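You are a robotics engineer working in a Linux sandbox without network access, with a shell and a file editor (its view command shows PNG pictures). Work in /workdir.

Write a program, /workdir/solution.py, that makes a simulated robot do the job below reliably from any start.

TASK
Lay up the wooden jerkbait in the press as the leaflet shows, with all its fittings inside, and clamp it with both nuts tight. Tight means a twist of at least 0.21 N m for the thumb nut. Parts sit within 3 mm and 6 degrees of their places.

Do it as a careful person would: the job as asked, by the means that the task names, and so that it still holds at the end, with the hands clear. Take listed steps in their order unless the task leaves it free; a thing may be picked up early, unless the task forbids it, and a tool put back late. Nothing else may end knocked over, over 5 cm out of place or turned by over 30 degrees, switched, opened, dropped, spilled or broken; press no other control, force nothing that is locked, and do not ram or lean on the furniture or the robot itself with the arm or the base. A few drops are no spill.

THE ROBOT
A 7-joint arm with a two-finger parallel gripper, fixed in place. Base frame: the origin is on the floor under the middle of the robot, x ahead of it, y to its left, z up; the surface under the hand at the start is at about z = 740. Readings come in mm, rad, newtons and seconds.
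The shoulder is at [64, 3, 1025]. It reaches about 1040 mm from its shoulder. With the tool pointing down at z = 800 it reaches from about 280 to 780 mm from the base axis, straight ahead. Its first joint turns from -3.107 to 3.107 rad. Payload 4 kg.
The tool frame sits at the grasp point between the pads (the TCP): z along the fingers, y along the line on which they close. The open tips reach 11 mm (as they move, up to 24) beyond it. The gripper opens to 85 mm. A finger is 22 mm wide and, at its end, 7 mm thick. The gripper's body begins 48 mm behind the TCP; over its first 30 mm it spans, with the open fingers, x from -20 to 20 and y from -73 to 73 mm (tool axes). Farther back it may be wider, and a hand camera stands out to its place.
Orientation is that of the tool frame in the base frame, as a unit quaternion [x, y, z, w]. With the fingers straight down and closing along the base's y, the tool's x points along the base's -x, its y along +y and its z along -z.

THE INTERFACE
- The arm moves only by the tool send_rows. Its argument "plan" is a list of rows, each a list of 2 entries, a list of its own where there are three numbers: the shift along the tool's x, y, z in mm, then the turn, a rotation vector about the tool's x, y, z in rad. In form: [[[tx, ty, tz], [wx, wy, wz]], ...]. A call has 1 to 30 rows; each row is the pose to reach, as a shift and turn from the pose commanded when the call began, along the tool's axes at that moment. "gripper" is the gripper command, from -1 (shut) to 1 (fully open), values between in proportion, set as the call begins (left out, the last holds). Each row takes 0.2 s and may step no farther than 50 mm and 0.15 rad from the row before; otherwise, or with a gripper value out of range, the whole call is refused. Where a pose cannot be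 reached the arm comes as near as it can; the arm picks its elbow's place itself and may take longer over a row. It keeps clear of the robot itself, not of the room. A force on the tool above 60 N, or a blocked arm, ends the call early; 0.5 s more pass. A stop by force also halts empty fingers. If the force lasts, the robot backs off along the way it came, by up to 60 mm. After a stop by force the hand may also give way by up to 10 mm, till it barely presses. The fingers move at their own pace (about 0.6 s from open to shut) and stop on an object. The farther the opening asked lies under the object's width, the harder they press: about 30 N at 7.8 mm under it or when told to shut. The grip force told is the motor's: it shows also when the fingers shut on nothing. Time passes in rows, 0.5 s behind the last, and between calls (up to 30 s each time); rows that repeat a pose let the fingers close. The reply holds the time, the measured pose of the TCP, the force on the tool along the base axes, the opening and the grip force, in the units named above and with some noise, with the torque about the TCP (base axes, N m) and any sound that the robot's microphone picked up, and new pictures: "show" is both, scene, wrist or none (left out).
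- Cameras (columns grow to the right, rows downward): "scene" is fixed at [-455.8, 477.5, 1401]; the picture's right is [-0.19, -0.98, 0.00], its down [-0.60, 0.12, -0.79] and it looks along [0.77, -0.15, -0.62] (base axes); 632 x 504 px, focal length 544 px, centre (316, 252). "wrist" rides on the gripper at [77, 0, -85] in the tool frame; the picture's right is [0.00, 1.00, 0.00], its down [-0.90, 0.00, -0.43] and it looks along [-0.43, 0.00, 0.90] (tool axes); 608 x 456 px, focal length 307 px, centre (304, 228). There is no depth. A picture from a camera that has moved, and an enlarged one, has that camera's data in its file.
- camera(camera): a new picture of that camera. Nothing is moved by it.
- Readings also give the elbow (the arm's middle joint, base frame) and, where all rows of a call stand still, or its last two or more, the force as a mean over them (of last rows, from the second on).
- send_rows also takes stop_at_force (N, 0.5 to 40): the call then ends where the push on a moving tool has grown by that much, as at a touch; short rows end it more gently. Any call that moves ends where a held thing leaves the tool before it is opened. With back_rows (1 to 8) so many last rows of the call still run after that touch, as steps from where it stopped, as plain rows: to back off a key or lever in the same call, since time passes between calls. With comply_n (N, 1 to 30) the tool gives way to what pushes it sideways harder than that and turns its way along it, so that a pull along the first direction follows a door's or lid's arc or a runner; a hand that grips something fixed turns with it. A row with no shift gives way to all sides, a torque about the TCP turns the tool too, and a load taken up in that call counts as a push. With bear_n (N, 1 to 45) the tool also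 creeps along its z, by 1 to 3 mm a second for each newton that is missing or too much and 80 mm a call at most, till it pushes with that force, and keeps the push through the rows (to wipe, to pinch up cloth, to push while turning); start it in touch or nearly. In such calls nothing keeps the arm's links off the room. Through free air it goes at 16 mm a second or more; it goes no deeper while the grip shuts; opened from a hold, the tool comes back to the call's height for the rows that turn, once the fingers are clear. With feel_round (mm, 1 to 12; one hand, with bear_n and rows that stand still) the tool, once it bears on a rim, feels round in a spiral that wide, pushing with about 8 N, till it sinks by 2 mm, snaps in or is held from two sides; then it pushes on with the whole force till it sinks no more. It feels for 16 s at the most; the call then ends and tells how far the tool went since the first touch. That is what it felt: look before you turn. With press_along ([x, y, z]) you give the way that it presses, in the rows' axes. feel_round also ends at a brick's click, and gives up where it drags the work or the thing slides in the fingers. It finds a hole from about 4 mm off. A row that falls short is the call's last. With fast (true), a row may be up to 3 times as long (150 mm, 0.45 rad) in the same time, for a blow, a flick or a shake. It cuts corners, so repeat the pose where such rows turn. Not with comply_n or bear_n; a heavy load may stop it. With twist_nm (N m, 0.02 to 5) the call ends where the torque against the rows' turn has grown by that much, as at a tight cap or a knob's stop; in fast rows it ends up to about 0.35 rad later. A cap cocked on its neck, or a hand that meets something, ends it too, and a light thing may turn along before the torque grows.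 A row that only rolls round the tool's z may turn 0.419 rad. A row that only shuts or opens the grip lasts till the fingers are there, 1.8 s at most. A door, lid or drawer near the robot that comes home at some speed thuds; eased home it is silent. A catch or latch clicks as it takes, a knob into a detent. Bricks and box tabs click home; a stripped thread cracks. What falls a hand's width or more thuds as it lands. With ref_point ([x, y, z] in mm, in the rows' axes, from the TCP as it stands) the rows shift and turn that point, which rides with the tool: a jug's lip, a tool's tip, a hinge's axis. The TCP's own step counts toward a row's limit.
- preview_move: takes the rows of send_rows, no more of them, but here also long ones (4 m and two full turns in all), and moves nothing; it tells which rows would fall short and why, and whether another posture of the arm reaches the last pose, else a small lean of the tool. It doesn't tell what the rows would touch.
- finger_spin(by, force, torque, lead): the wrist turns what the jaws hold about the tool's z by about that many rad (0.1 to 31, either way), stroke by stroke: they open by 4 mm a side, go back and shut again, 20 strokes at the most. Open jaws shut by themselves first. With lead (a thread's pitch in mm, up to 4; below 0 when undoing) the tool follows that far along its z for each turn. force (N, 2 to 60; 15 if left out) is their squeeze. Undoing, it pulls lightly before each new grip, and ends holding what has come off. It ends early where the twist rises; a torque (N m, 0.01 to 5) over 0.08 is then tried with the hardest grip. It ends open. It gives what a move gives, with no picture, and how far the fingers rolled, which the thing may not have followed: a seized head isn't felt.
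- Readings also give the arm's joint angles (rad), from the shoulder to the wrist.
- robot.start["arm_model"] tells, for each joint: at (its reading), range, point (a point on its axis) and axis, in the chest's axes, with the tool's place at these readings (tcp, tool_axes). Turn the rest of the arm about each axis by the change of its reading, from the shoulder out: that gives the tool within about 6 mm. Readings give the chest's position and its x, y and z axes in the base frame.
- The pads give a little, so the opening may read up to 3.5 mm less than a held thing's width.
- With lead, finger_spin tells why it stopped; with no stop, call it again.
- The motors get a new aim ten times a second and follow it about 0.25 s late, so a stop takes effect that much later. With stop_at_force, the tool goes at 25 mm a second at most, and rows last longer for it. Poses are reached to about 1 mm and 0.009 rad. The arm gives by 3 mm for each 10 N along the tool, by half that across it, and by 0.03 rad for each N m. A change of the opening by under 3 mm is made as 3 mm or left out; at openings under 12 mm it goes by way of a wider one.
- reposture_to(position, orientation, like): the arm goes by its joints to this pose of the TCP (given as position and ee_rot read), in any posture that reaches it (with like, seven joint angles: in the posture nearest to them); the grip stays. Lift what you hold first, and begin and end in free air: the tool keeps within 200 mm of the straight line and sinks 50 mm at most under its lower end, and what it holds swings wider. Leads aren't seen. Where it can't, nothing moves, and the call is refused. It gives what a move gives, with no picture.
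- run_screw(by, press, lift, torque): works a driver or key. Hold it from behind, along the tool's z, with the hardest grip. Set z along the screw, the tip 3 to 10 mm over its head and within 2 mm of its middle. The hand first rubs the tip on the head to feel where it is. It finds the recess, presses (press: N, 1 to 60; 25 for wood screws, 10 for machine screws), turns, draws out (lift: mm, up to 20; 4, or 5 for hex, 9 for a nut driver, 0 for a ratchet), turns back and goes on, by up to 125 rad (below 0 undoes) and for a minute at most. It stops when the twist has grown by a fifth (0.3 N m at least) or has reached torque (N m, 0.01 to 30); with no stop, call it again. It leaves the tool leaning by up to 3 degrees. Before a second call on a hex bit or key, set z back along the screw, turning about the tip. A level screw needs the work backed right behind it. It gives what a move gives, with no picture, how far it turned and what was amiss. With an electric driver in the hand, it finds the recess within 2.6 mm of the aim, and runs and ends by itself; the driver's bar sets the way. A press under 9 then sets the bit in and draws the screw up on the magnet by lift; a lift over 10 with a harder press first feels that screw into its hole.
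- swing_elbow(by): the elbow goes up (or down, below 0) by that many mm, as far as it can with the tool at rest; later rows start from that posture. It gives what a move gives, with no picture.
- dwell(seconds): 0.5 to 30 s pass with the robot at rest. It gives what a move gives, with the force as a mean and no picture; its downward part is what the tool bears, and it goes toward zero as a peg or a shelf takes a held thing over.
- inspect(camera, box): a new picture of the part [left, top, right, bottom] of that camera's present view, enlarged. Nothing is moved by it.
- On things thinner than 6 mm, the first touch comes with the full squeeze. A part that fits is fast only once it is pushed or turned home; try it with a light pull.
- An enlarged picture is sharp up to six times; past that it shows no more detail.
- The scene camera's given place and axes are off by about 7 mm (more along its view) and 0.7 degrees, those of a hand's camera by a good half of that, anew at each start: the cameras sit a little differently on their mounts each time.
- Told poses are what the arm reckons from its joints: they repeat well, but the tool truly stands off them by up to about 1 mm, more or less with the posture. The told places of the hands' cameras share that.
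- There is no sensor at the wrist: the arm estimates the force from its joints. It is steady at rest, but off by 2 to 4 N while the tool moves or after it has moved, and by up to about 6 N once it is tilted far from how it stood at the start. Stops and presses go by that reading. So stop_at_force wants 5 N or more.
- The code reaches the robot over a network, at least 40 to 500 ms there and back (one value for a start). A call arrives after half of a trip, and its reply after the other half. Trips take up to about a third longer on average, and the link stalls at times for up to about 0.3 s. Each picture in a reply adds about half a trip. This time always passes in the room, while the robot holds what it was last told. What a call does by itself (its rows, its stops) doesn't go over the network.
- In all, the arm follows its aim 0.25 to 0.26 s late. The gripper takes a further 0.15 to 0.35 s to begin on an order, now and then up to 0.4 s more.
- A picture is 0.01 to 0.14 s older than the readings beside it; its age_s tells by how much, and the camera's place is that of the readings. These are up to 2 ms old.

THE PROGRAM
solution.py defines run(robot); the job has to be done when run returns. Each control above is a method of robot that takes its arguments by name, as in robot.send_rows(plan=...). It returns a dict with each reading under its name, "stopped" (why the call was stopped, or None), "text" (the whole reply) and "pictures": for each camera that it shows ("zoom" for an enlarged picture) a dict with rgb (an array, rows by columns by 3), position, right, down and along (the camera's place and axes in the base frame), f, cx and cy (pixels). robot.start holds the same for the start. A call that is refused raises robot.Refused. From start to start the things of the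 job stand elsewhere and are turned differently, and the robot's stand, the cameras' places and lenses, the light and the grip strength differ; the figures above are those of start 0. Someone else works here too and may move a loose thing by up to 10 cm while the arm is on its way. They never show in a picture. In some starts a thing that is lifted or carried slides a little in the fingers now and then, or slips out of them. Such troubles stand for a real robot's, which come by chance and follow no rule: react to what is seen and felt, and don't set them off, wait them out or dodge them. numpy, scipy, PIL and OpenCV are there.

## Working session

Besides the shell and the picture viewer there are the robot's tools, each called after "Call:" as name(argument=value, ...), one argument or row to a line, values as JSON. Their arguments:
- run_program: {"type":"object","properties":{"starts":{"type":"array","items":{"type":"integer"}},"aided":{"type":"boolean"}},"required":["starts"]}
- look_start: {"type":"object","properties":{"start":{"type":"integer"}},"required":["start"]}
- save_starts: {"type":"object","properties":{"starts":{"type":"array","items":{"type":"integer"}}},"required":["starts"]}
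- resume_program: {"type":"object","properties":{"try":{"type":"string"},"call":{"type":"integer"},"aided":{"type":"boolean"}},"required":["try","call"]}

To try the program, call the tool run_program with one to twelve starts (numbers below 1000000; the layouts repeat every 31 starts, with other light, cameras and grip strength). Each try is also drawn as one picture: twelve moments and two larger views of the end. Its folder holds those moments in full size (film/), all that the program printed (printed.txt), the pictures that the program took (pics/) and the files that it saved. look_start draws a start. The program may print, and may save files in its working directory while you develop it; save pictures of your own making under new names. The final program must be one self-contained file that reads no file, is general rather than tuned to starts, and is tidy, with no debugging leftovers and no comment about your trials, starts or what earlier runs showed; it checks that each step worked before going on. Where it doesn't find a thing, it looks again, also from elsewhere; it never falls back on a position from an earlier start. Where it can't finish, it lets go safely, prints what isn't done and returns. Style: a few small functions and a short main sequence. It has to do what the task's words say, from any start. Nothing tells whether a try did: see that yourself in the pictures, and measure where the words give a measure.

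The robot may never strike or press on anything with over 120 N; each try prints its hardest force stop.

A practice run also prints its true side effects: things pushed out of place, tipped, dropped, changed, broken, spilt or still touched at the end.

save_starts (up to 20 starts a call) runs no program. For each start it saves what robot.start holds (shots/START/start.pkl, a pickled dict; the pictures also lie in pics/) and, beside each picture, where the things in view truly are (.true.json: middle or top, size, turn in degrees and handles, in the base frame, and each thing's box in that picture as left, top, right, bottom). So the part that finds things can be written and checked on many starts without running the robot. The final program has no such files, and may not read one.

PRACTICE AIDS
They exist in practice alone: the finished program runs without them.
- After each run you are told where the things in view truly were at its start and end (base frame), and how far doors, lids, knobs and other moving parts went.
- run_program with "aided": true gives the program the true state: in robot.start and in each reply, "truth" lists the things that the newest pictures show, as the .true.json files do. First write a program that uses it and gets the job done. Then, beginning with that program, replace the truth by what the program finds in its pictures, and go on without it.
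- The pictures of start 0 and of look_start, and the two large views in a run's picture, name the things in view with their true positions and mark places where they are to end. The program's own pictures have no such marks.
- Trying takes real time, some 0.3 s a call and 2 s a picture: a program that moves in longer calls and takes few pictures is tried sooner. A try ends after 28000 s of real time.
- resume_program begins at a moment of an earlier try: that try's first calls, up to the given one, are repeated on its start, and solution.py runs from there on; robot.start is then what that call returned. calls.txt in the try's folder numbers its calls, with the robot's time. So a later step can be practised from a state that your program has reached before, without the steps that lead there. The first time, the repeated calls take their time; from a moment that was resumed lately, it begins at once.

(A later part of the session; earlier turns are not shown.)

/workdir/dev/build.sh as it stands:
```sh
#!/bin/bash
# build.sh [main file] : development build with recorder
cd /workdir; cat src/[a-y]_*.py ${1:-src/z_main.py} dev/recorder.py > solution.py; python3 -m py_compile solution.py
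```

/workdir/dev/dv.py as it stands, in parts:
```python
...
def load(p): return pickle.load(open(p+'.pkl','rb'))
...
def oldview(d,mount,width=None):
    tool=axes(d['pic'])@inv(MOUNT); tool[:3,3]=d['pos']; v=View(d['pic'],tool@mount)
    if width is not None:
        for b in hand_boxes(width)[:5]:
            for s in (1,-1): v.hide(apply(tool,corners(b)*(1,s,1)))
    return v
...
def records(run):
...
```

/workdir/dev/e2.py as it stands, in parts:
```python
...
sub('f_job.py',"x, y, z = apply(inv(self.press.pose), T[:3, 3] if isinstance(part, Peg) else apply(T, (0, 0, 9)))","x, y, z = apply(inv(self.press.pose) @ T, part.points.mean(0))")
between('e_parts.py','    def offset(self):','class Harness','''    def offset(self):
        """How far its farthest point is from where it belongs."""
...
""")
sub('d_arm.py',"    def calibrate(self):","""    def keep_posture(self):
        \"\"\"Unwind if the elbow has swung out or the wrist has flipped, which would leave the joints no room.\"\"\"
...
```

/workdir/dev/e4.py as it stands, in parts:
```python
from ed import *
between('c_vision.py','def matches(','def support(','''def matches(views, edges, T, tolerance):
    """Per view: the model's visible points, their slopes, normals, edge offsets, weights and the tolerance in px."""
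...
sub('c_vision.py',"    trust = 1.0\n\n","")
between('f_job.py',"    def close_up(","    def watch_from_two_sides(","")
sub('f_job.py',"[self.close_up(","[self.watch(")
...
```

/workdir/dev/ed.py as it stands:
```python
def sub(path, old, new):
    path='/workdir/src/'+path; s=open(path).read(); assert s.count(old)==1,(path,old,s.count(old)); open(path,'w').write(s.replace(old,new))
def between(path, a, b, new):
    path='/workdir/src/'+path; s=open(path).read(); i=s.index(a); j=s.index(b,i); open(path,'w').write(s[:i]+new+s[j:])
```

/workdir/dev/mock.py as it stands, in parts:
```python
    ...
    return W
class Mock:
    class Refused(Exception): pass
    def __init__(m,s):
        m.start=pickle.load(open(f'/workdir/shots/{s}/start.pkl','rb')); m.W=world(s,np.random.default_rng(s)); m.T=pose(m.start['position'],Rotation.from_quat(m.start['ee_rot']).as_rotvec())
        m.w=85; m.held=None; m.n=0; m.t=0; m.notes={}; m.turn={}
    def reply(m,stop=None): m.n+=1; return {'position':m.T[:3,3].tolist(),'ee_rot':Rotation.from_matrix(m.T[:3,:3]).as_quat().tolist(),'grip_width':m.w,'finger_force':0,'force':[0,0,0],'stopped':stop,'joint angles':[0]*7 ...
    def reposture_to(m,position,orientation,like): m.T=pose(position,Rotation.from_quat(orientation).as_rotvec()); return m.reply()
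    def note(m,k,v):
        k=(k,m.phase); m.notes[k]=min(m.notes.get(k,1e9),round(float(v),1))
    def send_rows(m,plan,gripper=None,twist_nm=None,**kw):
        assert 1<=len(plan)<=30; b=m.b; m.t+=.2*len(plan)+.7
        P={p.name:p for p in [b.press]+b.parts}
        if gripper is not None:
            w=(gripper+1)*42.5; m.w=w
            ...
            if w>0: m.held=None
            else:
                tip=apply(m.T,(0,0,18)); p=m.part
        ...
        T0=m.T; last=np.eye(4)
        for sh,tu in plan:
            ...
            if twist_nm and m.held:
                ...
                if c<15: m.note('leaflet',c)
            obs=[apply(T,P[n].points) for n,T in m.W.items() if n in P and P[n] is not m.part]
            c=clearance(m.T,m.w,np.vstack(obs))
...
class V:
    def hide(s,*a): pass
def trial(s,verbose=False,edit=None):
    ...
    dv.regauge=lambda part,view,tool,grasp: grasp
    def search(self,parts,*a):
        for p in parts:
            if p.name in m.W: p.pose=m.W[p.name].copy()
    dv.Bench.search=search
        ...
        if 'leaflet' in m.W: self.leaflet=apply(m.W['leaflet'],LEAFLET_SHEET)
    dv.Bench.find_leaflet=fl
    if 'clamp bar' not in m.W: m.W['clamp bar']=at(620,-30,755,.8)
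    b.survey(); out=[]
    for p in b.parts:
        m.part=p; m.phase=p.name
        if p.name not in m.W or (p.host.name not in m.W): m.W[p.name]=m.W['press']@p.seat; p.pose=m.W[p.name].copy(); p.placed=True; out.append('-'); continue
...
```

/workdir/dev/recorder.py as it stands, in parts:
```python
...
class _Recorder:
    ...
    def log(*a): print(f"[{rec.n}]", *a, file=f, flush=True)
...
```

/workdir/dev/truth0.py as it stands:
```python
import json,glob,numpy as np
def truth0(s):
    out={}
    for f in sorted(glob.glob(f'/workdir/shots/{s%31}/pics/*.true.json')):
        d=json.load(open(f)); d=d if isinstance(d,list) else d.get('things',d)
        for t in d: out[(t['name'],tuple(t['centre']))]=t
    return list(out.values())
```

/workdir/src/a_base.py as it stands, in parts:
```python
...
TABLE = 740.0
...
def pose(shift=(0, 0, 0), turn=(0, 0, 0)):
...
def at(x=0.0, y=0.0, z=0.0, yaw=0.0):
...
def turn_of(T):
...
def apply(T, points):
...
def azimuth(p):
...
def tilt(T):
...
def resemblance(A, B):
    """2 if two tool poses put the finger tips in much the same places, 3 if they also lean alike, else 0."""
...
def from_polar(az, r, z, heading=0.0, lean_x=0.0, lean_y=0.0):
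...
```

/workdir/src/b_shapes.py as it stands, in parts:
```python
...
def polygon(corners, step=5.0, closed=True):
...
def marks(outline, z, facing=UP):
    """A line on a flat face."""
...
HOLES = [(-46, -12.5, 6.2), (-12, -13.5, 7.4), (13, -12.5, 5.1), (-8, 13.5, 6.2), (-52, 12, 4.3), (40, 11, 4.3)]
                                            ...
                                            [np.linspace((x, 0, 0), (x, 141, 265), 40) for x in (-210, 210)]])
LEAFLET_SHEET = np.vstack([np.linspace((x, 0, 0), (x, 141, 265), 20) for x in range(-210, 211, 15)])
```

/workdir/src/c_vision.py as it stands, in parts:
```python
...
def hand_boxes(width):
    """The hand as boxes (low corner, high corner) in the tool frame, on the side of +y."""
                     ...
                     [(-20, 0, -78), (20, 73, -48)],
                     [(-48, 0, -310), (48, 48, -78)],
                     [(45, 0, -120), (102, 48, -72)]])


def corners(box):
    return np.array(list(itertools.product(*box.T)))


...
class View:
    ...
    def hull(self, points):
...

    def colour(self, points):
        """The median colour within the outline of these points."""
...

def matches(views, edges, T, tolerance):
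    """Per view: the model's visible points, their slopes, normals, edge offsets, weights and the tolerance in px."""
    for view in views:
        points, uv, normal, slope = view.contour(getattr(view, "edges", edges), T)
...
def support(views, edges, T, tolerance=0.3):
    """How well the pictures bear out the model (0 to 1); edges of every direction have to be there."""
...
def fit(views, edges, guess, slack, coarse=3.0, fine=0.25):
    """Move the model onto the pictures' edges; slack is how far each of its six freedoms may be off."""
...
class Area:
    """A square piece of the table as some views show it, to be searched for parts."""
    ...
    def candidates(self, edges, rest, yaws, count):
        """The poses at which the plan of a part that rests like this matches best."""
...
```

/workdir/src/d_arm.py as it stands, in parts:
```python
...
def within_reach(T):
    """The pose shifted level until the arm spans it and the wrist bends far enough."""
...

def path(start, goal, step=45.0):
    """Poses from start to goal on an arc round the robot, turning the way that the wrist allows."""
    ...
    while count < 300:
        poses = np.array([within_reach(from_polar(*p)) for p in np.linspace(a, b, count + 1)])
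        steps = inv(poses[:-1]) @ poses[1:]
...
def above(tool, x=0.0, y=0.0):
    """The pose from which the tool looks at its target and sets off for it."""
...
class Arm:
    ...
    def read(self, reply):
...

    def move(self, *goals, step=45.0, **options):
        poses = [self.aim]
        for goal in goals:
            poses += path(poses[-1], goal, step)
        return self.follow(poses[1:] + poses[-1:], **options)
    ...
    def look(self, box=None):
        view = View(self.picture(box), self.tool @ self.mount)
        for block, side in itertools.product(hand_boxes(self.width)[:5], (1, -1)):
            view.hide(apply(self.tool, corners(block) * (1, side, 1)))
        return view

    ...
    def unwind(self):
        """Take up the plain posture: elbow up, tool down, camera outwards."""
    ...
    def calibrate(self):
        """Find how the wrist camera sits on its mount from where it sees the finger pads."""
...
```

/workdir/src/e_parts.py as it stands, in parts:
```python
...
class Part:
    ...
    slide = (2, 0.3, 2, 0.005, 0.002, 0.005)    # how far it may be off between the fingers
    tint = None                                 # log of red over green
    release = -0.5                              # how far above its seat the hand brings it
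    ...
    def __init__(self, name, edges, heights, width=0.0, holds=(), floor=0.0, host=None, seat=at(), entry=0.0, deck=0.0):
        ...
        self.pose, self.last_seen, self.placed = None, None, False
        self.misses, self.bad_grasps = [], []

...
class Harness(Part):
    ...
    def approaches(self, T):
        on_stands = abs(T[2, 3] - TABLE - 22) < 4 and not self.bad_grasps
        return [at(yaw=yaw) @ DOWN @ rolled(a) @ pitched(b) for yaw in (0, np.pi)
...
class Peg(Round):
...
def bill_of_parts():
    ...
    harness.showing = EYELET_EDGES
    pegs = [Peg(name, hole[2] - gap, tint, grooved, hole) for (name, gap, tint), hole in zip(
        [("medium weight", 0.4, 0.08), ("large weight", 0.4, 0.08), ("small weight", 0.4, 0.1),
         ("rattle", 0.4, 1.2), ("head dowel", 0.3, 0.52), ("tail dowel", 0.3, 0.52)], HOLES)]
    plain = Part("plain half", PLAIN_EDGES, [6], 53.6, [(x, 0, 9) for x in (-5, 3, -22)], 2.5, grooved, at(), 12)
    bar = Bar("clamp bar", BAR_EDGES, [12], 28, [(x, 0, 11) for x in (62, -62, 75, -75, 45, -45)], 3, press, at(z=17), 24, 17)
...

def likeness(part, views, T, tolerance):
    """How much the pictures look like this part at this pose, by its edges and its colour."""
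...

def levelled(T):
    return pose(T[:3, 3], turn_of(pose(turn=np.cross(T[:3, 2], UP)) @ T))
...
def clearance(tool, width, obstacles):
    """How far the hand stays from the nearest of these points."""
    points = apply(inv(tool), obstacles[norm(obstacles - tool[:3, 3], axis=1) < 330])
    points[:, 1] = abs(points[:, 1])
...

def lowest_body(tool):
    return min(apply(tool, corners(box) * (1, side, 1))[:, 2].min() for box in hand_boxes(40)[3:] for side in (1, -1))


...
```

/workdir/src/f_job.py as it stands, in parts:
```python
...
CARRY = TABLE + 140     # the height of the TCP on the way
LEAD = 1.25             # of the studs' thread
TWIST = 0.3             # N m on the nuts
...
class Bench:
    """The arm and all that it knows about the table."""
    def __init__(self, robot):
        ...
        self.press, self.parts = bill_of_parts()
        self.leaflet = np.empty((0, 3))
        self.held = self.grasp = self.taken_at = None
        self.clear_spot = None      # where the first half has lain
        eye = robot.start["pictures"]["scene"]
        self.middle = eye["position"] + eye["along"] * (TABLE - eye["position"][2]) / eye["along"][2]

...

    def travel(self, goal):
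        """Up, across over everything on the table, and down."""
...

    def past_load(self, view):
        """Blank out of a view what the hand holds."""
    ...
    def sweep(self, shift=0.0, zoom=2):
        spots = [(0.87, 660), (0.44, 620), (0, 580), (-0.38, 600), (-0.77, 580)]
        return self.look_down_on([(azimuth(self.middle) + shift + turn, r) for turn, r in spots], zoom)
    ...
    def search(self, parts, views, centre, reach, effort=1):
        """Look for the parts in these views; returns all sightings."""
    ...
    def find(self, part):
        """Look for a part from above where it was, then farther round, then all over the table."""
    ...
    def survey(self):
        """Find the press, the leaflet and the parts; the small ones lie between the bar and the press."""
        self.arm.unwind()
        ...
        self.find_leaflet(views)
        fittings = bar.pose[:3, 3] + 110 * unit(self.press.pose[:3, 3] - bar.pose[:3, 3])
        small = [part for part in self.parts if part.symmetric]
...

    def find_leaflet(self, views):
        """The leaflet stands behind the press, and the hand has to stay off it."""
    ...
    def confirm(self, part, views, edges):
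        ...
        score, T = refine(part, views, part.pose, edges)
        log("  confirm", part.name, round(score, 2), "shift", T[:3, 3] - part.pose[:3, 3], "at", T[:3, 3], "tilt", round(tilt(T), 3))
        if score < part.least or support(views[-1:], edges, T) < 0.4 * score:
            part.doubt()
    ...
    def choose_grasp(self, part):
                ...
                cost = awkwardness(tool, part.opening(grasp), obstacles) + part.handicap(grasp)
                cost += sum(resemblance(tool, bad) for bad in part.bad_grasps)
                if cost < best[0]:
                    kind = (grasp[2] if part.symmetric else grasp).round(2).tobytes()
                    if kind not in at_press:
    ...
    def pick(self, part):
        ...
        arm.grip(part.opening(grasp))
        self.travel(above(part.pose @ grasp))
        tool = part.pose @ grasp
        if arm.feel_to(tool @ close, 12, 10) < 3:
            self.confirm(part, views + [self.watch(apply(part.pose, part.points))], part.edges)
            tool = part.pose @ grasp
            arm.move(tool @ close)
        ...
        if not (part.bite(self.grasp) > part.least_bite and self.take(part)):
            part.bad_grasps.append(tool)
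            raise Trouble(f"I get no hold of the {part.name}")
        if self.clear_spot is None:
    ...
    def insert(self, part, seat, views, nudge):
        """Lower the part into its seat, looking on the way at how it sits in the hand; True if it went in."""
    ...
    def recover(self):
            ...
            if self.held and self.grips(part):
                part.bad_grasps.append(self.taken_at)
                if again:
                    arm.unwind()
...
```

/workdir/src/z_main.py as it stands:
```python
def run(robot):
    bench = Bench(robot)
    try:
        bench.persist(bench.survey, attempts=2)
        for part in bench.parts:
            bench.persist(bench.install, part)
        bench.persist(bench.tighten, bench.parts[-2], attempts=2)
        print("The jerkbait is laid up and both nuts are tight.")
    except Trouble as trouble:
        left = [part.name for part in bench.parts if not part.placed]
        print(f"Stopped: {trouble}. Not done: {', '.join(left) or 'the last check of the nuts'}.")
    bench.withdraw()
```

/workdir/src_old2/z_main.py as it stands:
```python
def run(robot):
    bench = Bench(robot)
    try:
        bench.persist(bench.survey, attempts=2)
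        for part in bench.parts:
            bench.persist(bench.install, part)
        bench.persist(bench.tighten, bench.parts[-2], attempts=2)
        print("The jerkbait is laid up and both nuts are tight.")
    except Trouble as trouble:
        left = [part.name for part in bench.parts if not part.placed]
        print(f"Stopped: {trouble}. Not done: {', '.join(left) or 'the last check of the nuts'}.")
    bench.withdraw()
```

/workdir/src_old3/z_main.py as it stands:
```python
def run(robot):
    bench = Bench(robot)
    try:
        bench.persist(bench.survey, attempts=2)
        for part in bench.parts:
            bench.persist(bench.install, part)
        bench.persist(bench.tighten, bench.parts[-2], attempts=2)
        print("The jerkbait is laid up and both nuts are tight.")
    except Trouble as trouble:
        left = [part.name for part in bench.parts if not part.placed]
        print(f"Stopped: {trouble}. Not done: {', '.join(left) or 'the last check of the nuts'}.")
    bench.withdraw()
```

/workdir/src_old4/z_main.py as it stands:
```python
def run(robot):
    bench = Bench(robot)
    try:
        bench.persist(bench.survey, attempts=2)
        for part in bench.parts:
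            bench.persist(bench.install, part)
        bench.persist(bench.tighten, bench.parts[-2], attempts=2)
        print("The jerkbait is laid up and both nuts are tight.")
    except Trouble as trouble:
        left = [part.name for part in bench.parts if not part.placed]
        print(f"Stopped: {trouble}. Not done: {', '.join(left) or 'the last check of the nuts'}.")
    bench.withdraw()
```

```bash
cd /workdir && cat > /tmp/a.py <<'E'
exec(open('/workdir/dev/dv.py').read())
from truth0 import truth0
S={}
for s in range(31): S[s]=pickle.load(open(f'/workdir/shots/{s}/start.pkl','rb'))
for d in glob.glob('/workdir/runs/018_*')+glob.glob('/workdir/runs/021_*')+glob.glob('/workdir/runs/027_*')+glob.glob('/workdir/runs/017_*'):
    S[int(d.split('start')[1])]=pickle.load(open(d+'/rec.pkl','rb'))
R=at(yaw=-np.pi/4)
out={z:[] for z in (740,780,820,860,900)}
for s in sorted(S):
    e=S[s]['pictures']['scene']; p=[t['centre'] for t in truth0(s%31) if 'press' in t['name']][0]
    for z in out:
        m=e['position']+e['along']*(z-e['position'][2])/e['along'][2]
        out[z].append(azimuth(m)-azimuth(np.array(p)))
    if s in (9,40,71,5,36,67,0,62): print(s,np.round(e['position']),np.round(e['along'],2),np.round(S[s]['position']),round(azimuth(np.array(p)),2),[round(out[z][-1],2) for z in out])
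for z in out: print(z,np.quantile(out[z],[0,.05,.25,.5,.75,.95,1]))
print(np.array([S[s]['position'] for s in S]).min(0),np.array([S[s]['position'] for s in S]).max(0))
print(np.sort([azimuth(np.array([t['centre'] for t in truth0(s) if 'press' in t['name']][0])) for s in range(31)]))
E
python3 /tmp/a.py
```

```text
0 [-456.  478. 1401.] [ 0.77 -0.15 -0.62] [ 460.  -13. 1086.] 0.89 [np.float64(-0.11), np.float64(-0.01), np.float64(0.11), np.float64(0.23), np.float64(0.37)]
5 [ 320.  167. 1800.] [ 0.15  0.15 -0.98] [ 528. -124. 1023.] 0.66 [np.float64(0.0), np.float64(-0.0), np.float64(-0.0), np.float64(-0.01), np.float64(-0.01)]
9 [-402.  540. 1450.] [ 0.76 -0.04 -0.64] [ 285.  360. 1017.] 0.94 [np.float64(-0.02), np.float64(0.04), np.float64(0.11), np.float64(0.19), np.float64(0.27)]
36 [ 277.  159. 1791.] [ 0.22  0.11 -0.97] [ 250.  386. 1094.] 0.66 [np.float64(-0.11), np.float64(-0.1), np.float64(-0.1), np.float64(-0.1), np.float64(-0.1)]
40 [ 318.  106. 1790.] [ 0.13  0.31 -0.94] [ 196.  416. 1048.] 0.94 [np.float64(-0.08), np.float64(-0.09), np.float64(-0.1), np.float64(-0.11), np.float64(-0.12)]
62 [-340.  515. 1552.] [ 0.61 -0.2  -0.76] [ 427.  171. 1013.] 0.89 [np.float64(-0.02), np.float64(0.07), np.float64(0.15), np.float64(0.24), np.float64(0.33)]
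67 [ 253.   18. 1749.] [ 0.26  0.3  -0.92] [ 292.  355. 1028.] 0.66 [np.float64(-0.04), np.float64(-0.04), np.float64(-0.05), np.float64(-0.06), np.float64(-0.07)]
71 [-490.  791. 1109.] [ 0.92 -0.28 -0.28] [ 306.  324. 1086.] 0.94 [np.float64(-0.37), np.float64(-0.23), np.float64(-0.04), np.float64(0.17), np.float64(0.4)]
740 [-0.37 -0.29 -0.16 -0.08  0.01  0.1   0.17]
780 [-0.29 -0.23 -0.11 -0.02  0.06  0.17  0.22]
820 [-0.34 -0.19 -0.06  0.03  0.13  0.25  0.31]
860 [-0.39 -0.21 -0.05  0.15  0.24  0.36  0.4 ]
900 [-0.45 -0.23 -0.01  0.24  0.35  0.48  0.65]
[  27.2 -124.   992.8] [ 538.5  466.3 1101. ]
[0.66 0.67 0.75 0.79 0.79 0.79 0.8  0.81 0.81 0.83 0.85 0.88 0.89 0.92 0.93 0.93 0.93 0.94 0.94 0.95 0.96 0.96 0.97 0.98 0.98 0.98 0.99 1.01 1.03 1.04 1.13]
```

```bash
cd /workdir && cat > /tmp/a.py <<'E'
exec(open('/workdir/dev/dv.py').read())
D=load('/workdir/dev/tint0')+load('/workdir/dev/tint1')
runs=sorted({d[0] for d in D}); rows=[]
for r in runs:
    s,R=records(r)
    fs=[list(x[2]['pictures'].values())[0]['file'] for x in R[11:36] if isinstance(x[2],dict) and x[2]['pictures']][:20]
    px=np.vstack([cv2.imread(f)[::8,::8,::-1].reshape(-1,3) for f in fs])+3.
    t=np.log(px[:,0]/px[:,1]); ref=np.quantile(t,[.2,.5])
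    def q(names,kind):
        v=[np.quantile(np.log((np.vstack(p)[:,0]+3.)/(np.vstack(p)[:,1]+3.)),.7) for run,n,k,p in D if run==r and any(a in n for a in names) and k==kind and p]
        return (min(v),max(v)) if v else (np.nan,np.nan)
    rows.append([*ref,*q(['weight'],'close'),*q(['dowel'],'close'),q(['rattle'],'close')[0],*q(['weight'],'check'),*q(['dowel'],'check'),q(['rattle'],'check')[0]])
rows=np.array(rows); print(rows[np.argsort(rows[:,0])])
E
python3 /tmp/a.py; python3 - <<'E'
import sys; sys.path.insert(0,'/workdir/dev')
from truth0 import truth0
print({t['name'] for t in truth0(5)})
E
```

```text
[[-0.01  0.08  0.14  0.17  0.45  0.49  1.27 -0.02  0.09  0.38  0.39  0.76]
 [ 0.01  0.07  0.15  0.17  0.46  0.57  1.28 -0.01  0.11  0.39  0.41  0.83]
 [ 0.03  0.1   0.19  0.22  0.55  0.57  1.43  0.    0.14  0.42  0.42  1.  ]
 [ 0.04  0.11  0.11  0.21   nan   nan  1.24  0.03  0.15   nan   nan  0.76]
 [ 0.04  0.11  0.19  0.24  0.55  0.59  1.35  0.01  0.15  0.42  0.44  0.91]
 [ 0.04  0.1   0.03  0.21  0.5   0.55  1.02  0.03  0.13  0.41  0.43  0.89]
 [ 0.04  0.11  0.13  0.25   nan   nan  1.24  0.01  0.16   nan   nan  0.9 ]
 [ 0.04  0.12  0.18  0.24  0.53  0.55  1.04  0.05  0.15  0.42  0.44  0.67]
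 [ 0.05  0.13  0.13  0.23  0.51  0.56  1.35  0.05  0.14  0.44  0.46  0.88]
 [ 0.05  0.11  0.06  0.23  0.5   0.54  1.42  0.06  0.17  0.43  0.45  0.99]
 [ 0.06  0.11  0.19  0.36  0.48  0.58  1.33  0.03  0.16  0.43  0.44  0.8 ]
 [ 0.06  0.12  0.15  0.25  0.51  0.56  1.38  0.04  0.18  0.45  0.48  0.72]
 [ 0.06  0.14  0.18  0.3   0.59  0.61  1.31  0.08  0.22  0.49  0.51  0.72]
 [ 0.06  0.16  0.23  0.33  0.55  0.57  1.36  0.06  0.18  0.47  0.48  0.94]
 [ 0.07  0.18  0.23  0.27  0.56  0.57  1.36  0.08  0.19  0.46  0.47  1.04]
 [ 0.07  0.15  0.22  0.25  0.56  0.57  1.08  0.06  0.18  0.46  0.49  0.83]
 [ 0.07  0.16  0.22  0.32  0.57  0.64  1.17  0.08  0.2   0.46  0.48  0.86]
 [ 0.07  0.15  0.22  0.25  0.54  0.67  1.36  0.05  0.16  0.46  0.48  0.88]
 [ 0.08  0.16  0.22  0.27  0.52  0.56  0.97  0.08  0.18  0.47  0.5   0.89]
 [ 0.08  0.19  0.23  0.32  0.49  0.49  1.46  0.09  0.2   0.49  0.49  1.04]
 [ 0.09  0.14  0.25  0.27  0.58  0.59  1.4   0.1   0.19  0.47  0.48  0.87]
 [ 0.09  0.18  0.24  0.39  0.54  0.57  1.37  0.07  0.21  0.48  0.51  0.87]
 [ 0.1   0.16  0.25  0.29  0.53  0.55  1.43  0.12  0.3   0.49  0.49  1.03]
 [ 0.1   0.15  0.23  0.28  0.55  0.61  1.55  0.09  0.2   0.49  0.49  0.89]
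 [ 0.11  0.17  0.28  0.28   nan   nan   nan  0.33  0.33   nan   nan   nan]
 [ 0.11  0.2   0.12  0.33  0.6   0.62  1.36  0.09  0.24  0.51  0.51  0.71]
 [ 0.12  0.16  0.3   0.32  0.52  0.54  1.42  0.09  0.23  0.49  0.52  0.82]
 [ 0.14  0.24  0.32  0.41  0.56  0.66  1.36  0.11  0.25  0.52  0.54  0.98]]
{'large lead weight', 'beech dowel', 'clamp bar', 'glue press', 'grooved lure half', 'weights board', 'thumb nut', 'red rattle', 'small lead weight', 'plain lure half', 'medium lead weight', 'wire harness'}
```

```bash
cd /workdir && rm -rf src_old2 && cp -r src src_old5 && cat > /tmp/e.py <<'E'
import sys; sys.path.insert(0,'/workdir/dev')
from ed import *
# ---- colour
between('c_vision.py','    def colour(self, points):','\n\ndef matches','''    def pixels(self, points):
        """The colours within the outline of these points."""
        return self.rgb[cv2.fillConvexPoly(np.zeros_like(self.free), self.hull(points), 1) & self.free > 0]
''')
sub('e_parts.py','tint = None                                 # log of red over green','tint = None                                 # the range of its log of red over green')
sub('e_parts.py','''    pegs = [Peg(name, hole[2] - gap, tint, grooved, hole) for (name, gap, tint), hole in zip(
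        [("medium weight", 0.4, 0.08), ("large weight", 0.4, 0.08), ("small weight", 0.4, 0.1),
         ("rattle", 0.4, 1.2), ("head dowel", 0.3, 0.52), ("tail dowel", 0.3, 0.52)], HOLES)]
''','''    grey, beech, red = (-0.2, 0.33), (0.4, 0.7), (0.75, 3.0)
    pegs = [Peg(name, hole[2] - gap, tint, grooved, hole) for (name, gap, tint), hole in zip(
        [("medium weight", 0.4, grey), ("large weight", 0.4, grey), ("small weight", 0.4, grey),
         ("rattle", 0.4, red), ("head dowel", 0.3, beech), ("tail dowel", 0.3, beech)], HOLES)]
''')
between('e_parts.py','def likeness(','def levelled','''def off_colour(part, views, T):
    """How far the colour at this pose is from the part's own; glare may whiten more than half of it."""
    if part.tint is None:
        return 0.0
    pixels = np.vstack([view.pixels(apply(T, 0.7 * part.points)) for view in views] + [(1, 1, 1)]) + 3.0
    tint = np.quantile(np.log(pixels[:, 0] / pixels[:, 1]), 0.7)
    return 1.5 * abs(tint - np.clip(tint, *part.tint))


def likeness(part, views, T, tolerance):
    """How much the pictures look like this part at this pose, by its edges and its colour."""
    score = support(views, part.edges, T, tolerance)
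    return score - off_colour(part, views, T) if score > 0.25 else score


''')
sub('f_job.py','''        if score < part.least or support(views[-1:], edges, T) < 0.4 * score:''','''        if score - off_colour(part, views, T) < part.least or support(views[-1:], edges, T) < 0.4 * score:''')
sub('f_job.py','''log("  confirm", part.name, round(score, 2), "shift",''','''log("  confirm", part.name, round(score, 2), "shift", ''')
sub('f_job.py','''"tilt", round(tilt(T), 3))
        if score - off''','''"tilt", round(tilt(T), 3), "colour", round(off_colour(part, views, T), 2))
        if score - off''')
# ---- wall
sub('b_shapes.py','LEAFLET_SHEET =','''WALL_FOOT = marks(polygon([(0, 0), (300, 0)], 6, False), 0)
TABLE_CORNER = np.vstack([WALL_FOOT, marks(polygon([(0, 0), (0, 600)], 12, False), 0)])
LEAFLET_SHEET =''')
sub('c_vision.py','[(-48, 0, -310), (48, 48, -78)]','[(-48, 0, -360), (48, 48, -78)]')
sub('c_vision.py','''def corners(box):
    return np.array(list(itertools.product(*box.T)))
''','''def hand_corners(width):
    """The corners of each of these boxes, on both sides."""
    return np.array([[list(itertools.product(*(box * (1, side, 1)).T)) for side in (1, -1)] for box in hand_boxes(width)])
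''')
sub('d_arm.py','''        for block, side in itertools.product(hand_boxes(self.width)[:5], (1, -1)):
            view.hide(apply(self.tool, corners(block) * (1, side, 1)))
''','''        for block in np.concatenate(hand_corners(self.width)[:5]):
            view.hide(apply(self.tool, block))
''')
sub('e_parts.py','''def lowest_body(tool):
    return min(apply(tool, corners(box) * (1, side, 1))[:, 2].min() for box in hand_boxes(40)[3:] for side in (1, -1))
''','''def lowest_body(tool):
    return apply(tool, hand_corners(40)[3:])[..., 2].min()
''')
sub('e_parts.py','axis=1) < 330]','axis=1) < 400]')
sub('d_arm.py','''def path(start, goal, step=45.0):''','''def path(start, goal, step, adjust):''')
sub('d_arm.py','''np.array([within_reach(from_polar(*p)) for''','''np.array([adjust(within_reach(from_polar(*p))) for''')
sub('d_arm.py','''    def move(self, *goals, step=45.0, **options):''','''    def move(self, *goals, step=45.0, adjust=lambda T: T, **options):''')
sub('d_arm.py','path(poses[-1], goal, step)','path(poses[-1], goal, step, adjust)')
sub('f_job.py','''        self.leaflet = np.empty((0, 3))
''','''        self.leaflet = np.empty((0, 3))
        self.wall = at(y=-2000)     # its y axis points into the room
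''')
between('f_job.py','    def travel(self, goal):','    def past_load','''    def wall_gap(self, tool):
        """How far the hand, the wrist and the load stay from the wall."""
        points = [*np.concatenate(hand_corners(50))] + ([apply(inv(self.grasp), self.held.points)] if self.held else [])
        return apply(inv(self.wall) @ tool, np.vstack(points))[:, 1].min()

    def travel(self, goal):
        """Up, across over everything on the table, and down, always off the wall."""
        start = self.arm.aim
        far = norm(goal[:3, 3] - start[:3, 3]) > 170 or norm(turn_of(inv(goal) @ start)) > 0.3
        margin = min(self.wall_gap(start), WALL_MARGIN)
        self.arm.move(*[at(z=CARRY - T[2, 3]) @ T for T in (start, goal) if far and T[2, 3] < CARRY], goal,
                      adjust=lambda T: at(*max(margin - self.wall_gap(T), 0) * self.wall[:3, 1]) @ T)

''')
sub('f_job.py','LEAD = 1.25 ','WALL_MARGIN = 20.0\nLEAD = 1.25 ')
sub('f_job.py','''(TABLE - eye["position"][2])''','''(TABLE + 50 - eye["position"][2])''')
sub('f_job.py','''        spots = [(0.87, 660), (0.44, 620), (0, 580), (-0.38, 600), (-0.77, 580)]''','''        spots = [(0.8, 660), (0.38, 620), (-0.04, 580), (-0.42, 600), (-0.78, 580)]''')
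between('f_job.py','''        """Find the press, the leaflet and the parts;''','''        fittings = bar.pose''','''        """Find the press, the wall, the leaflet and the parts; the small ones lie between the bar and the press."""
        self.arm.unwind()
        self.travel(from_polar(azimuth(self.middle), 440, TABLE + 260))
        self.arm.calibrate()
        self.find(self.press)
        self.middle, self.press.pose = self.press.pose[:3, 3], None
        views = self.sweep()
        self.find_wall(views)
        self.search([self.press] + [part for part in self.parts if not part.symmetric], views, self.middle, 560)
        bar = next(part for part in self.parts if isinstance(part, Bar))
        for part in (self.press, bar):
            if part.pose is None:
                self.find(part)
        self.find_leaflet(views)
''')
sub('f_job.py','''    def find_leaflet(self, views):''','''    def find_wall(self, views):
        """The wall stands on the outermost line that runs back from the table's front edge on the right."""
        yaws = azimuth(self.middle) + np.arange(-0.6, 0.6, 0.015)
        guesses = Area(views, self.middle, 900, 3.0).candidates(TABLE_CORNER, at(z=TABLE), yaws, 16)
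        fits = [fit(views, TABLE_CORNER, T, (10, 10, 1, 0.001, 0.001, 0.03), 6) for T in guesses]
        seen = [T for T in fits if min(support(views, edges, T, 0.7) for edges in (TABLE_CORNER, WALL_FOOT)) > 0.35]
        outermost = max(seen, key=lambda T: apply(inv(T), self.middle)[1], default=self.wall)
        if apply(inv(outermost), self.middle)[1] > 450:
            self.wall = outermost
        log("wall", self.wall[:3, 3], apply(inv(self.wall), self.middle))

    def find_leaflet(self, views):''')
sub('f_job.py','''                cost += sum(resemblance(tool, bad) for bad in part.bad_grasps)
                if cost < best[0]:
''','''                cost += sum(resemblance(tool, earlier) for earlier in part.tried)
                if cost < best[0] and min(self.wall_gap(tool), self.wall_gap(above(tool))) > WALL_MARGIN / 2:
''')
sub('f_job.py','''        self.travel(above(part.pose @ grasp))
        tool = part.pose @ grasp
''','''        tool = part.pose @ grasp
        part.tried.append(tool)
        self.travel(above(tool))
''')
sub('f_job.py','''            part.bad_grasps.append(tool)
''','')
sub('f_job.py','''                part.bad_grasps.append(self.taken_at)
''','')
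sub('e_parts.py','self.misses, self.bad_grasps = [], []','self.misses, self.tried = [], []        # places where it was not, and tool poses used on it')
sub('e_parts.py','and not self.bad_grasps','and len(self.tried) < 2')
E
python3 /tmp/e.py; grep -n "corners(\|bad_grasps" src/*.py dev/dv.py dev/mock.py dev/opts.py dev/state.py dev/m_resume.py; grep -h "corner" /tmp/w0 /tmp/w1 | awk '{print $1}' | sed 's/.*start//' | awk '{print $1%31}' | sort -n | uniq | tr '\n' ' '
```

```text
src/c_vision.py:23:def hand_corners(width):
src/d_arm.py:144:        for block in np.concatenate(hand_corners(self.width)[:5]):
src/e_parts.py:299:    return apply(tool, hand_corners(40)[3:])[..., 2].min()
src/f_job.py:27:        points = [*np.concatenate(hand_corners(50))] + ([apply(inv(self.grasp), self.held.points)] if self.held else [])
dev/dv.py:14:            for s in (1,-1): v.hide(apply(tool,corners(b)*(1,s,1)))
0 1 3 5 6 7 8 9 10 11 12 15 16 17 18 19 20 21 22 23 24 25 27 28 
```

```bash
cd /workdir && cat > /tmp/e.py <<'E'
import sys; sys.path.insert(0,'/workdir/dev')
from ed import *
between('f_job.py','    def find_wall(self, views):','    def find_leaflet','''    def find_wall(self, views, bar):
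        """The wall stands on the outermost line that runs back from the table's front edge, beyond the bar."""
        yaws = azimuth(self.middle) + np.arange(-0.6, 0.6, 0.015)
        guesses = Area(views, self.middle, 900, 3.0).candidates(TABLE_CORNER, at(z=TABLE), yaws, 16)
        fits = [fit(views, TABLE_CORNER, T, (10, 10, 1, 0.001, 0.001, 0.03), 6) for T in guesses]
        seen = [T for T in fits if min(support(views, edges, T, 0.7) for edges in (TABLE_CORNER, WALL_FOOT)) > 0.35
                and (inv(T) @ bar.pose)[1, 3] > 50]
        self.wall = max(seen, key=lambda T: (inv(T) @ bar.pose)[1, 3], default=self.wall)
        log("wall", self.wall[:3, 3], apply(inv(self.wall), self.middle), (inv(self.wall) @ bar.pose)[:2, 3])

''')
sub('f_job.py','''        self.find_wall(views)
''','')
sub('f_job.py','''        self.find_leaflet(views)
''','''        self.find_wall(views, bar)
        self.find_leaflet(views)
''')
sub('f_job.py','''                if cost < best[0] and min(self.wall_gap(tool), self.wall_gap(above(tool))) > WALL_MARGIN / 2:
''','''                if cost < best[0]:
                    cost += 30 * (min(self.wall_gap(tool), self.wall_gap(above(tool))) < WALL_MARGIN / 2)
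''')
E
python3 /tmp/e.py
python3 - <<'E'
s=open('/workdir/dev/dv.py').read()
s=s.replace("""        for b in hand_boxes(width)[:5]:
            for s in (1,-1): v.hide(apply(tool,corners(b)*(1,s,1)))""","""        for b in np.concatenate(hand_corners(width)[:5]): v.hide(apply(tool,b))""")
open('/workdir/dev/dv.py','w').write(s)
s=open('/workdir/dev/mock.py').read()
s=s.replace("    dv.Bench.find_leaflet=fl\n","""    dv.Bench.find_leaflet=fl
    m.wall=at(*WALLS.get(s%31,(0,-2000)),TABLE,np.pi/4) if s%31 in WALLS else at(*(m.W['press'][:2,3]+np.array([.707,-.707])*(610 if 'clamp bar' not in m.W else 100+(m.W['clamp bar']-m.W['press'])[:2,3]@[.707,-.707])),TABLE,np.pi/4)
    def fw(self,*a): self.wall=m.wall
    dv.Bench.find_wall=fw; dv.off_colour=lambda *a: 0
""")
s=s.replace("def search(self,parts,*a):\n        for p in parts:\n            if p.name in m.W: p.pose=m.W[p.name].copy()","def search(self,parts,*a,**k):\n        for p in parts:\n            if p.name in m.W: p.pose=m.W[p.name].copy()\n        return []")
s=s.replace("            obs=[apply","            c=apply(inv(m.wall)@m.T,np.vstack([hand_corners(m.w).reshape(-1,3)]+([apply(m.held[1],m.held[0].points)] if m.held else [])))[:,1].min()\n            if c<19: m.note('wall',c)\n            obs=[apply")
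s=s.replace("class Mock:","""WALLS={1:(704,-143),5:(706,-214),7:(703,-71),10:(636,-216),18:(668,-178),12:(704,-214),16:(669,-107),21:(705,-74),23:(672,-107),25:(672,-180),19:(671,-250),27:(706,-214),3:(636,-71),6:(636,-144),8:(705,-142),11:(672,-109),15:(706,-144),17:(704,-144),22:(598,-108),24:(669,-107),0:(636,-216),9:(703,-73),20:(669,-38),28:(704,-217)}
class Mock:""")
open('/workdir/dev/mock.py','w').write(s)
E
cd dev; (timeout 560 python3 mock.py 5 v; timeout 300 python3 mock.py 0 10 11 18 22 27) > /tmp/m0 2>&1 & timeout 560 python3 mock.py 9 19 28 3 20 15 17 26 29 30 > /tmp/m1 2>&1; wait; cut -c1-200 /tmp/m0 /tmp/m1
```

```text
5 ++++++++++++ calls 441 t 876 {('unreach', 'tail dowel'): -717.0}
pick grooved half [  1.3  478.95 776.06   0.81  -0.    -0.  ] grasp [-10.    -0.    10.56] 0.0 [0 0 0 0 0 0 0]
place grooved half [  0.67 535.4  788.56   0.31  -0.     0.  ]
CHECK grooved half 0.0 [-0.  0.  0.]
pick wire harness [  1.09 607.07 782.35   1.02  -0.    -0.  ] grasp [ 2.   -0.   20.35] 0.0 [0 0 0 0 0 0 0]
place wire harness [  0.66 523.98 794.35   0.32  -0.    -0.  ]
CHECK wire harness 0.0 [-0.  0.  0.]
pick medium weight [  0.32 512.92 783.05   0.08  -0.    -0.  ] grasp [-0.   -0.   24.05] 0.0 [0 0 0 0 0 0 0]
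place medium weight [  0.71 566.33 806.05   0.01  -0.     0.  ]
CHECK medium weight 0.0 [0. 0. 0.]
pick large weight [  0.2  683.08 783.04  -0.12  -0.     0.  ] grasp [-0.    0.   24.04] 0.0 [0 0 0 0 0 0 0]
place large weight [  0.69 533.35 806.04   0.02   0.     0.  ]
CHECK large weight 0.0 [0. 0. 0.]
pick small weight [  0.23 601.8  783.04  -0.06  -0.     0.  ] grasp [-0.   -0.   24.04] 0.0 [0 0 0 0 0 0 0]
place small weight [  0.68 509.7  806.04   0.04   0.    -0.  ]
CHECK small weight 0.0 [ 0. -0.  0.]
pick rattle [  0.21 643.32 783.05  -0.16  -0.     0.  ] grasp [ 0.   -0.   24.05] 0.0 [0 0 0 0 0 0 0]
place rattle [  0.64 537.78 806.05  -1.24  -0.     0.  ]
CHECK rattle 0.0 [0. 0. 0.]
pick head dowel [  0.37 626.65 771.31  -0.51  -0.48  -0.85] grasp [-18.31   0.    19.37] 0.6 [0 0 0 0 0 0 0]
place head dowel [  0.64 584.87 801.37  -1.23   0.57   0.2 ]
CHECK head dowel 0.0 [-0.  0.  0.]
pick tail dowel [  0.35 540.38 771.31  -0.59  -0.54  -0.81] grasp [-18.31   0.    19.37] 0.6 [0 0 0 0 0 0 0]
place tail dowel [  0.59 506.14 801.37  -0.66   0.37   0.47]
CHECK tail dowel 0.0 [0. 0. 0.]
pick plain half [  1.19 536.71 771.06   0.92  -0.    -0.  ] grasp [-5.   -0.   22.56] 0.0 [0 0 0 0 0 0 0]
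place plain half [  0.66 530.64 806.56   0.31   0.     0.  ]
CHECK plain half 0.5 [ 0.   0.  -0.5]
pick clamp bar [  0.1  687.67 781.46   0.67  -0.    -0.  ] grasp [45.    0.   26.46] 0.0 [0 0 0 0 0 0 0]
place clamp bar [  0.69 568.83 839.46   0.29  -0.     0.  ]
CHECK clamp bar 0.5 [ 0.   0.  -0.5]
pick head nut [  0.31 607.19 776.26  -0.07  -0.     0.  ] grasp [-0.    0.   27.76] 0.0 [0 0 0 0 0 0 0]
place head nut [  0.73 655.54 840.76  -0.01  -0.    -0.  ]
CHECK head nut 5.75 [-0.   -0.    5.75]
CHECK head nut 0.0 [0. 0. 0.]
pick tail nut [  0.12 634.69 776.26   0.07  -0.    -0.  ] grasp [-0.    0.   27.76] 0.0 [0 0 0 0 0 0 0]
place tail nut [  0.56 399.78 840.76  -0.1   -0.    -0.  ]
CHECK tail nut 5.75 [0.   0.   5.75]
CHECK tail nut 0.0 [-0.  0.  0.]
0 ++++++++++++ calls 441 t 892 {}
10 ++++-+++++++ calls 420 t 850 {}
11 ++++++++++++ calls 442 t 890 {}
18 ++++++++++++ calls 441 t 884 {}
22 ++++++++++++ calls 441 t 878 {}
27 ++++++++++++ calls 441 t 893 {}
9 ++++++++++++ calls 441 t 882 {}
19 ++++++++++++ calls 442 t 894 {}
28 ++++++++++++ calls 462 t 934 {('unreach', 'large weight'): -723.9}
3 ++++++++++++ calls 441 t 881 {}
20 ++++++++++++ calls 444 t 897 {}
15 ++++++++++++ calls 441 t 876 {}
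17 ++++++++++++ calls 443 t 881 {}
26 ++++++++++++ calls 441 t 880 {('wall', 'clamp bar'): 15.5}
29 +++++++-++++ calls 420 t 850 {('wall', 'clamp bar'): 15.5}
30 +++++++-++++ calls 420 t 850 {('wall', 'clamp bar'): 15.6}
```

```bash
cd /workdir && dev/build.sh
```

```text
(no output)
```

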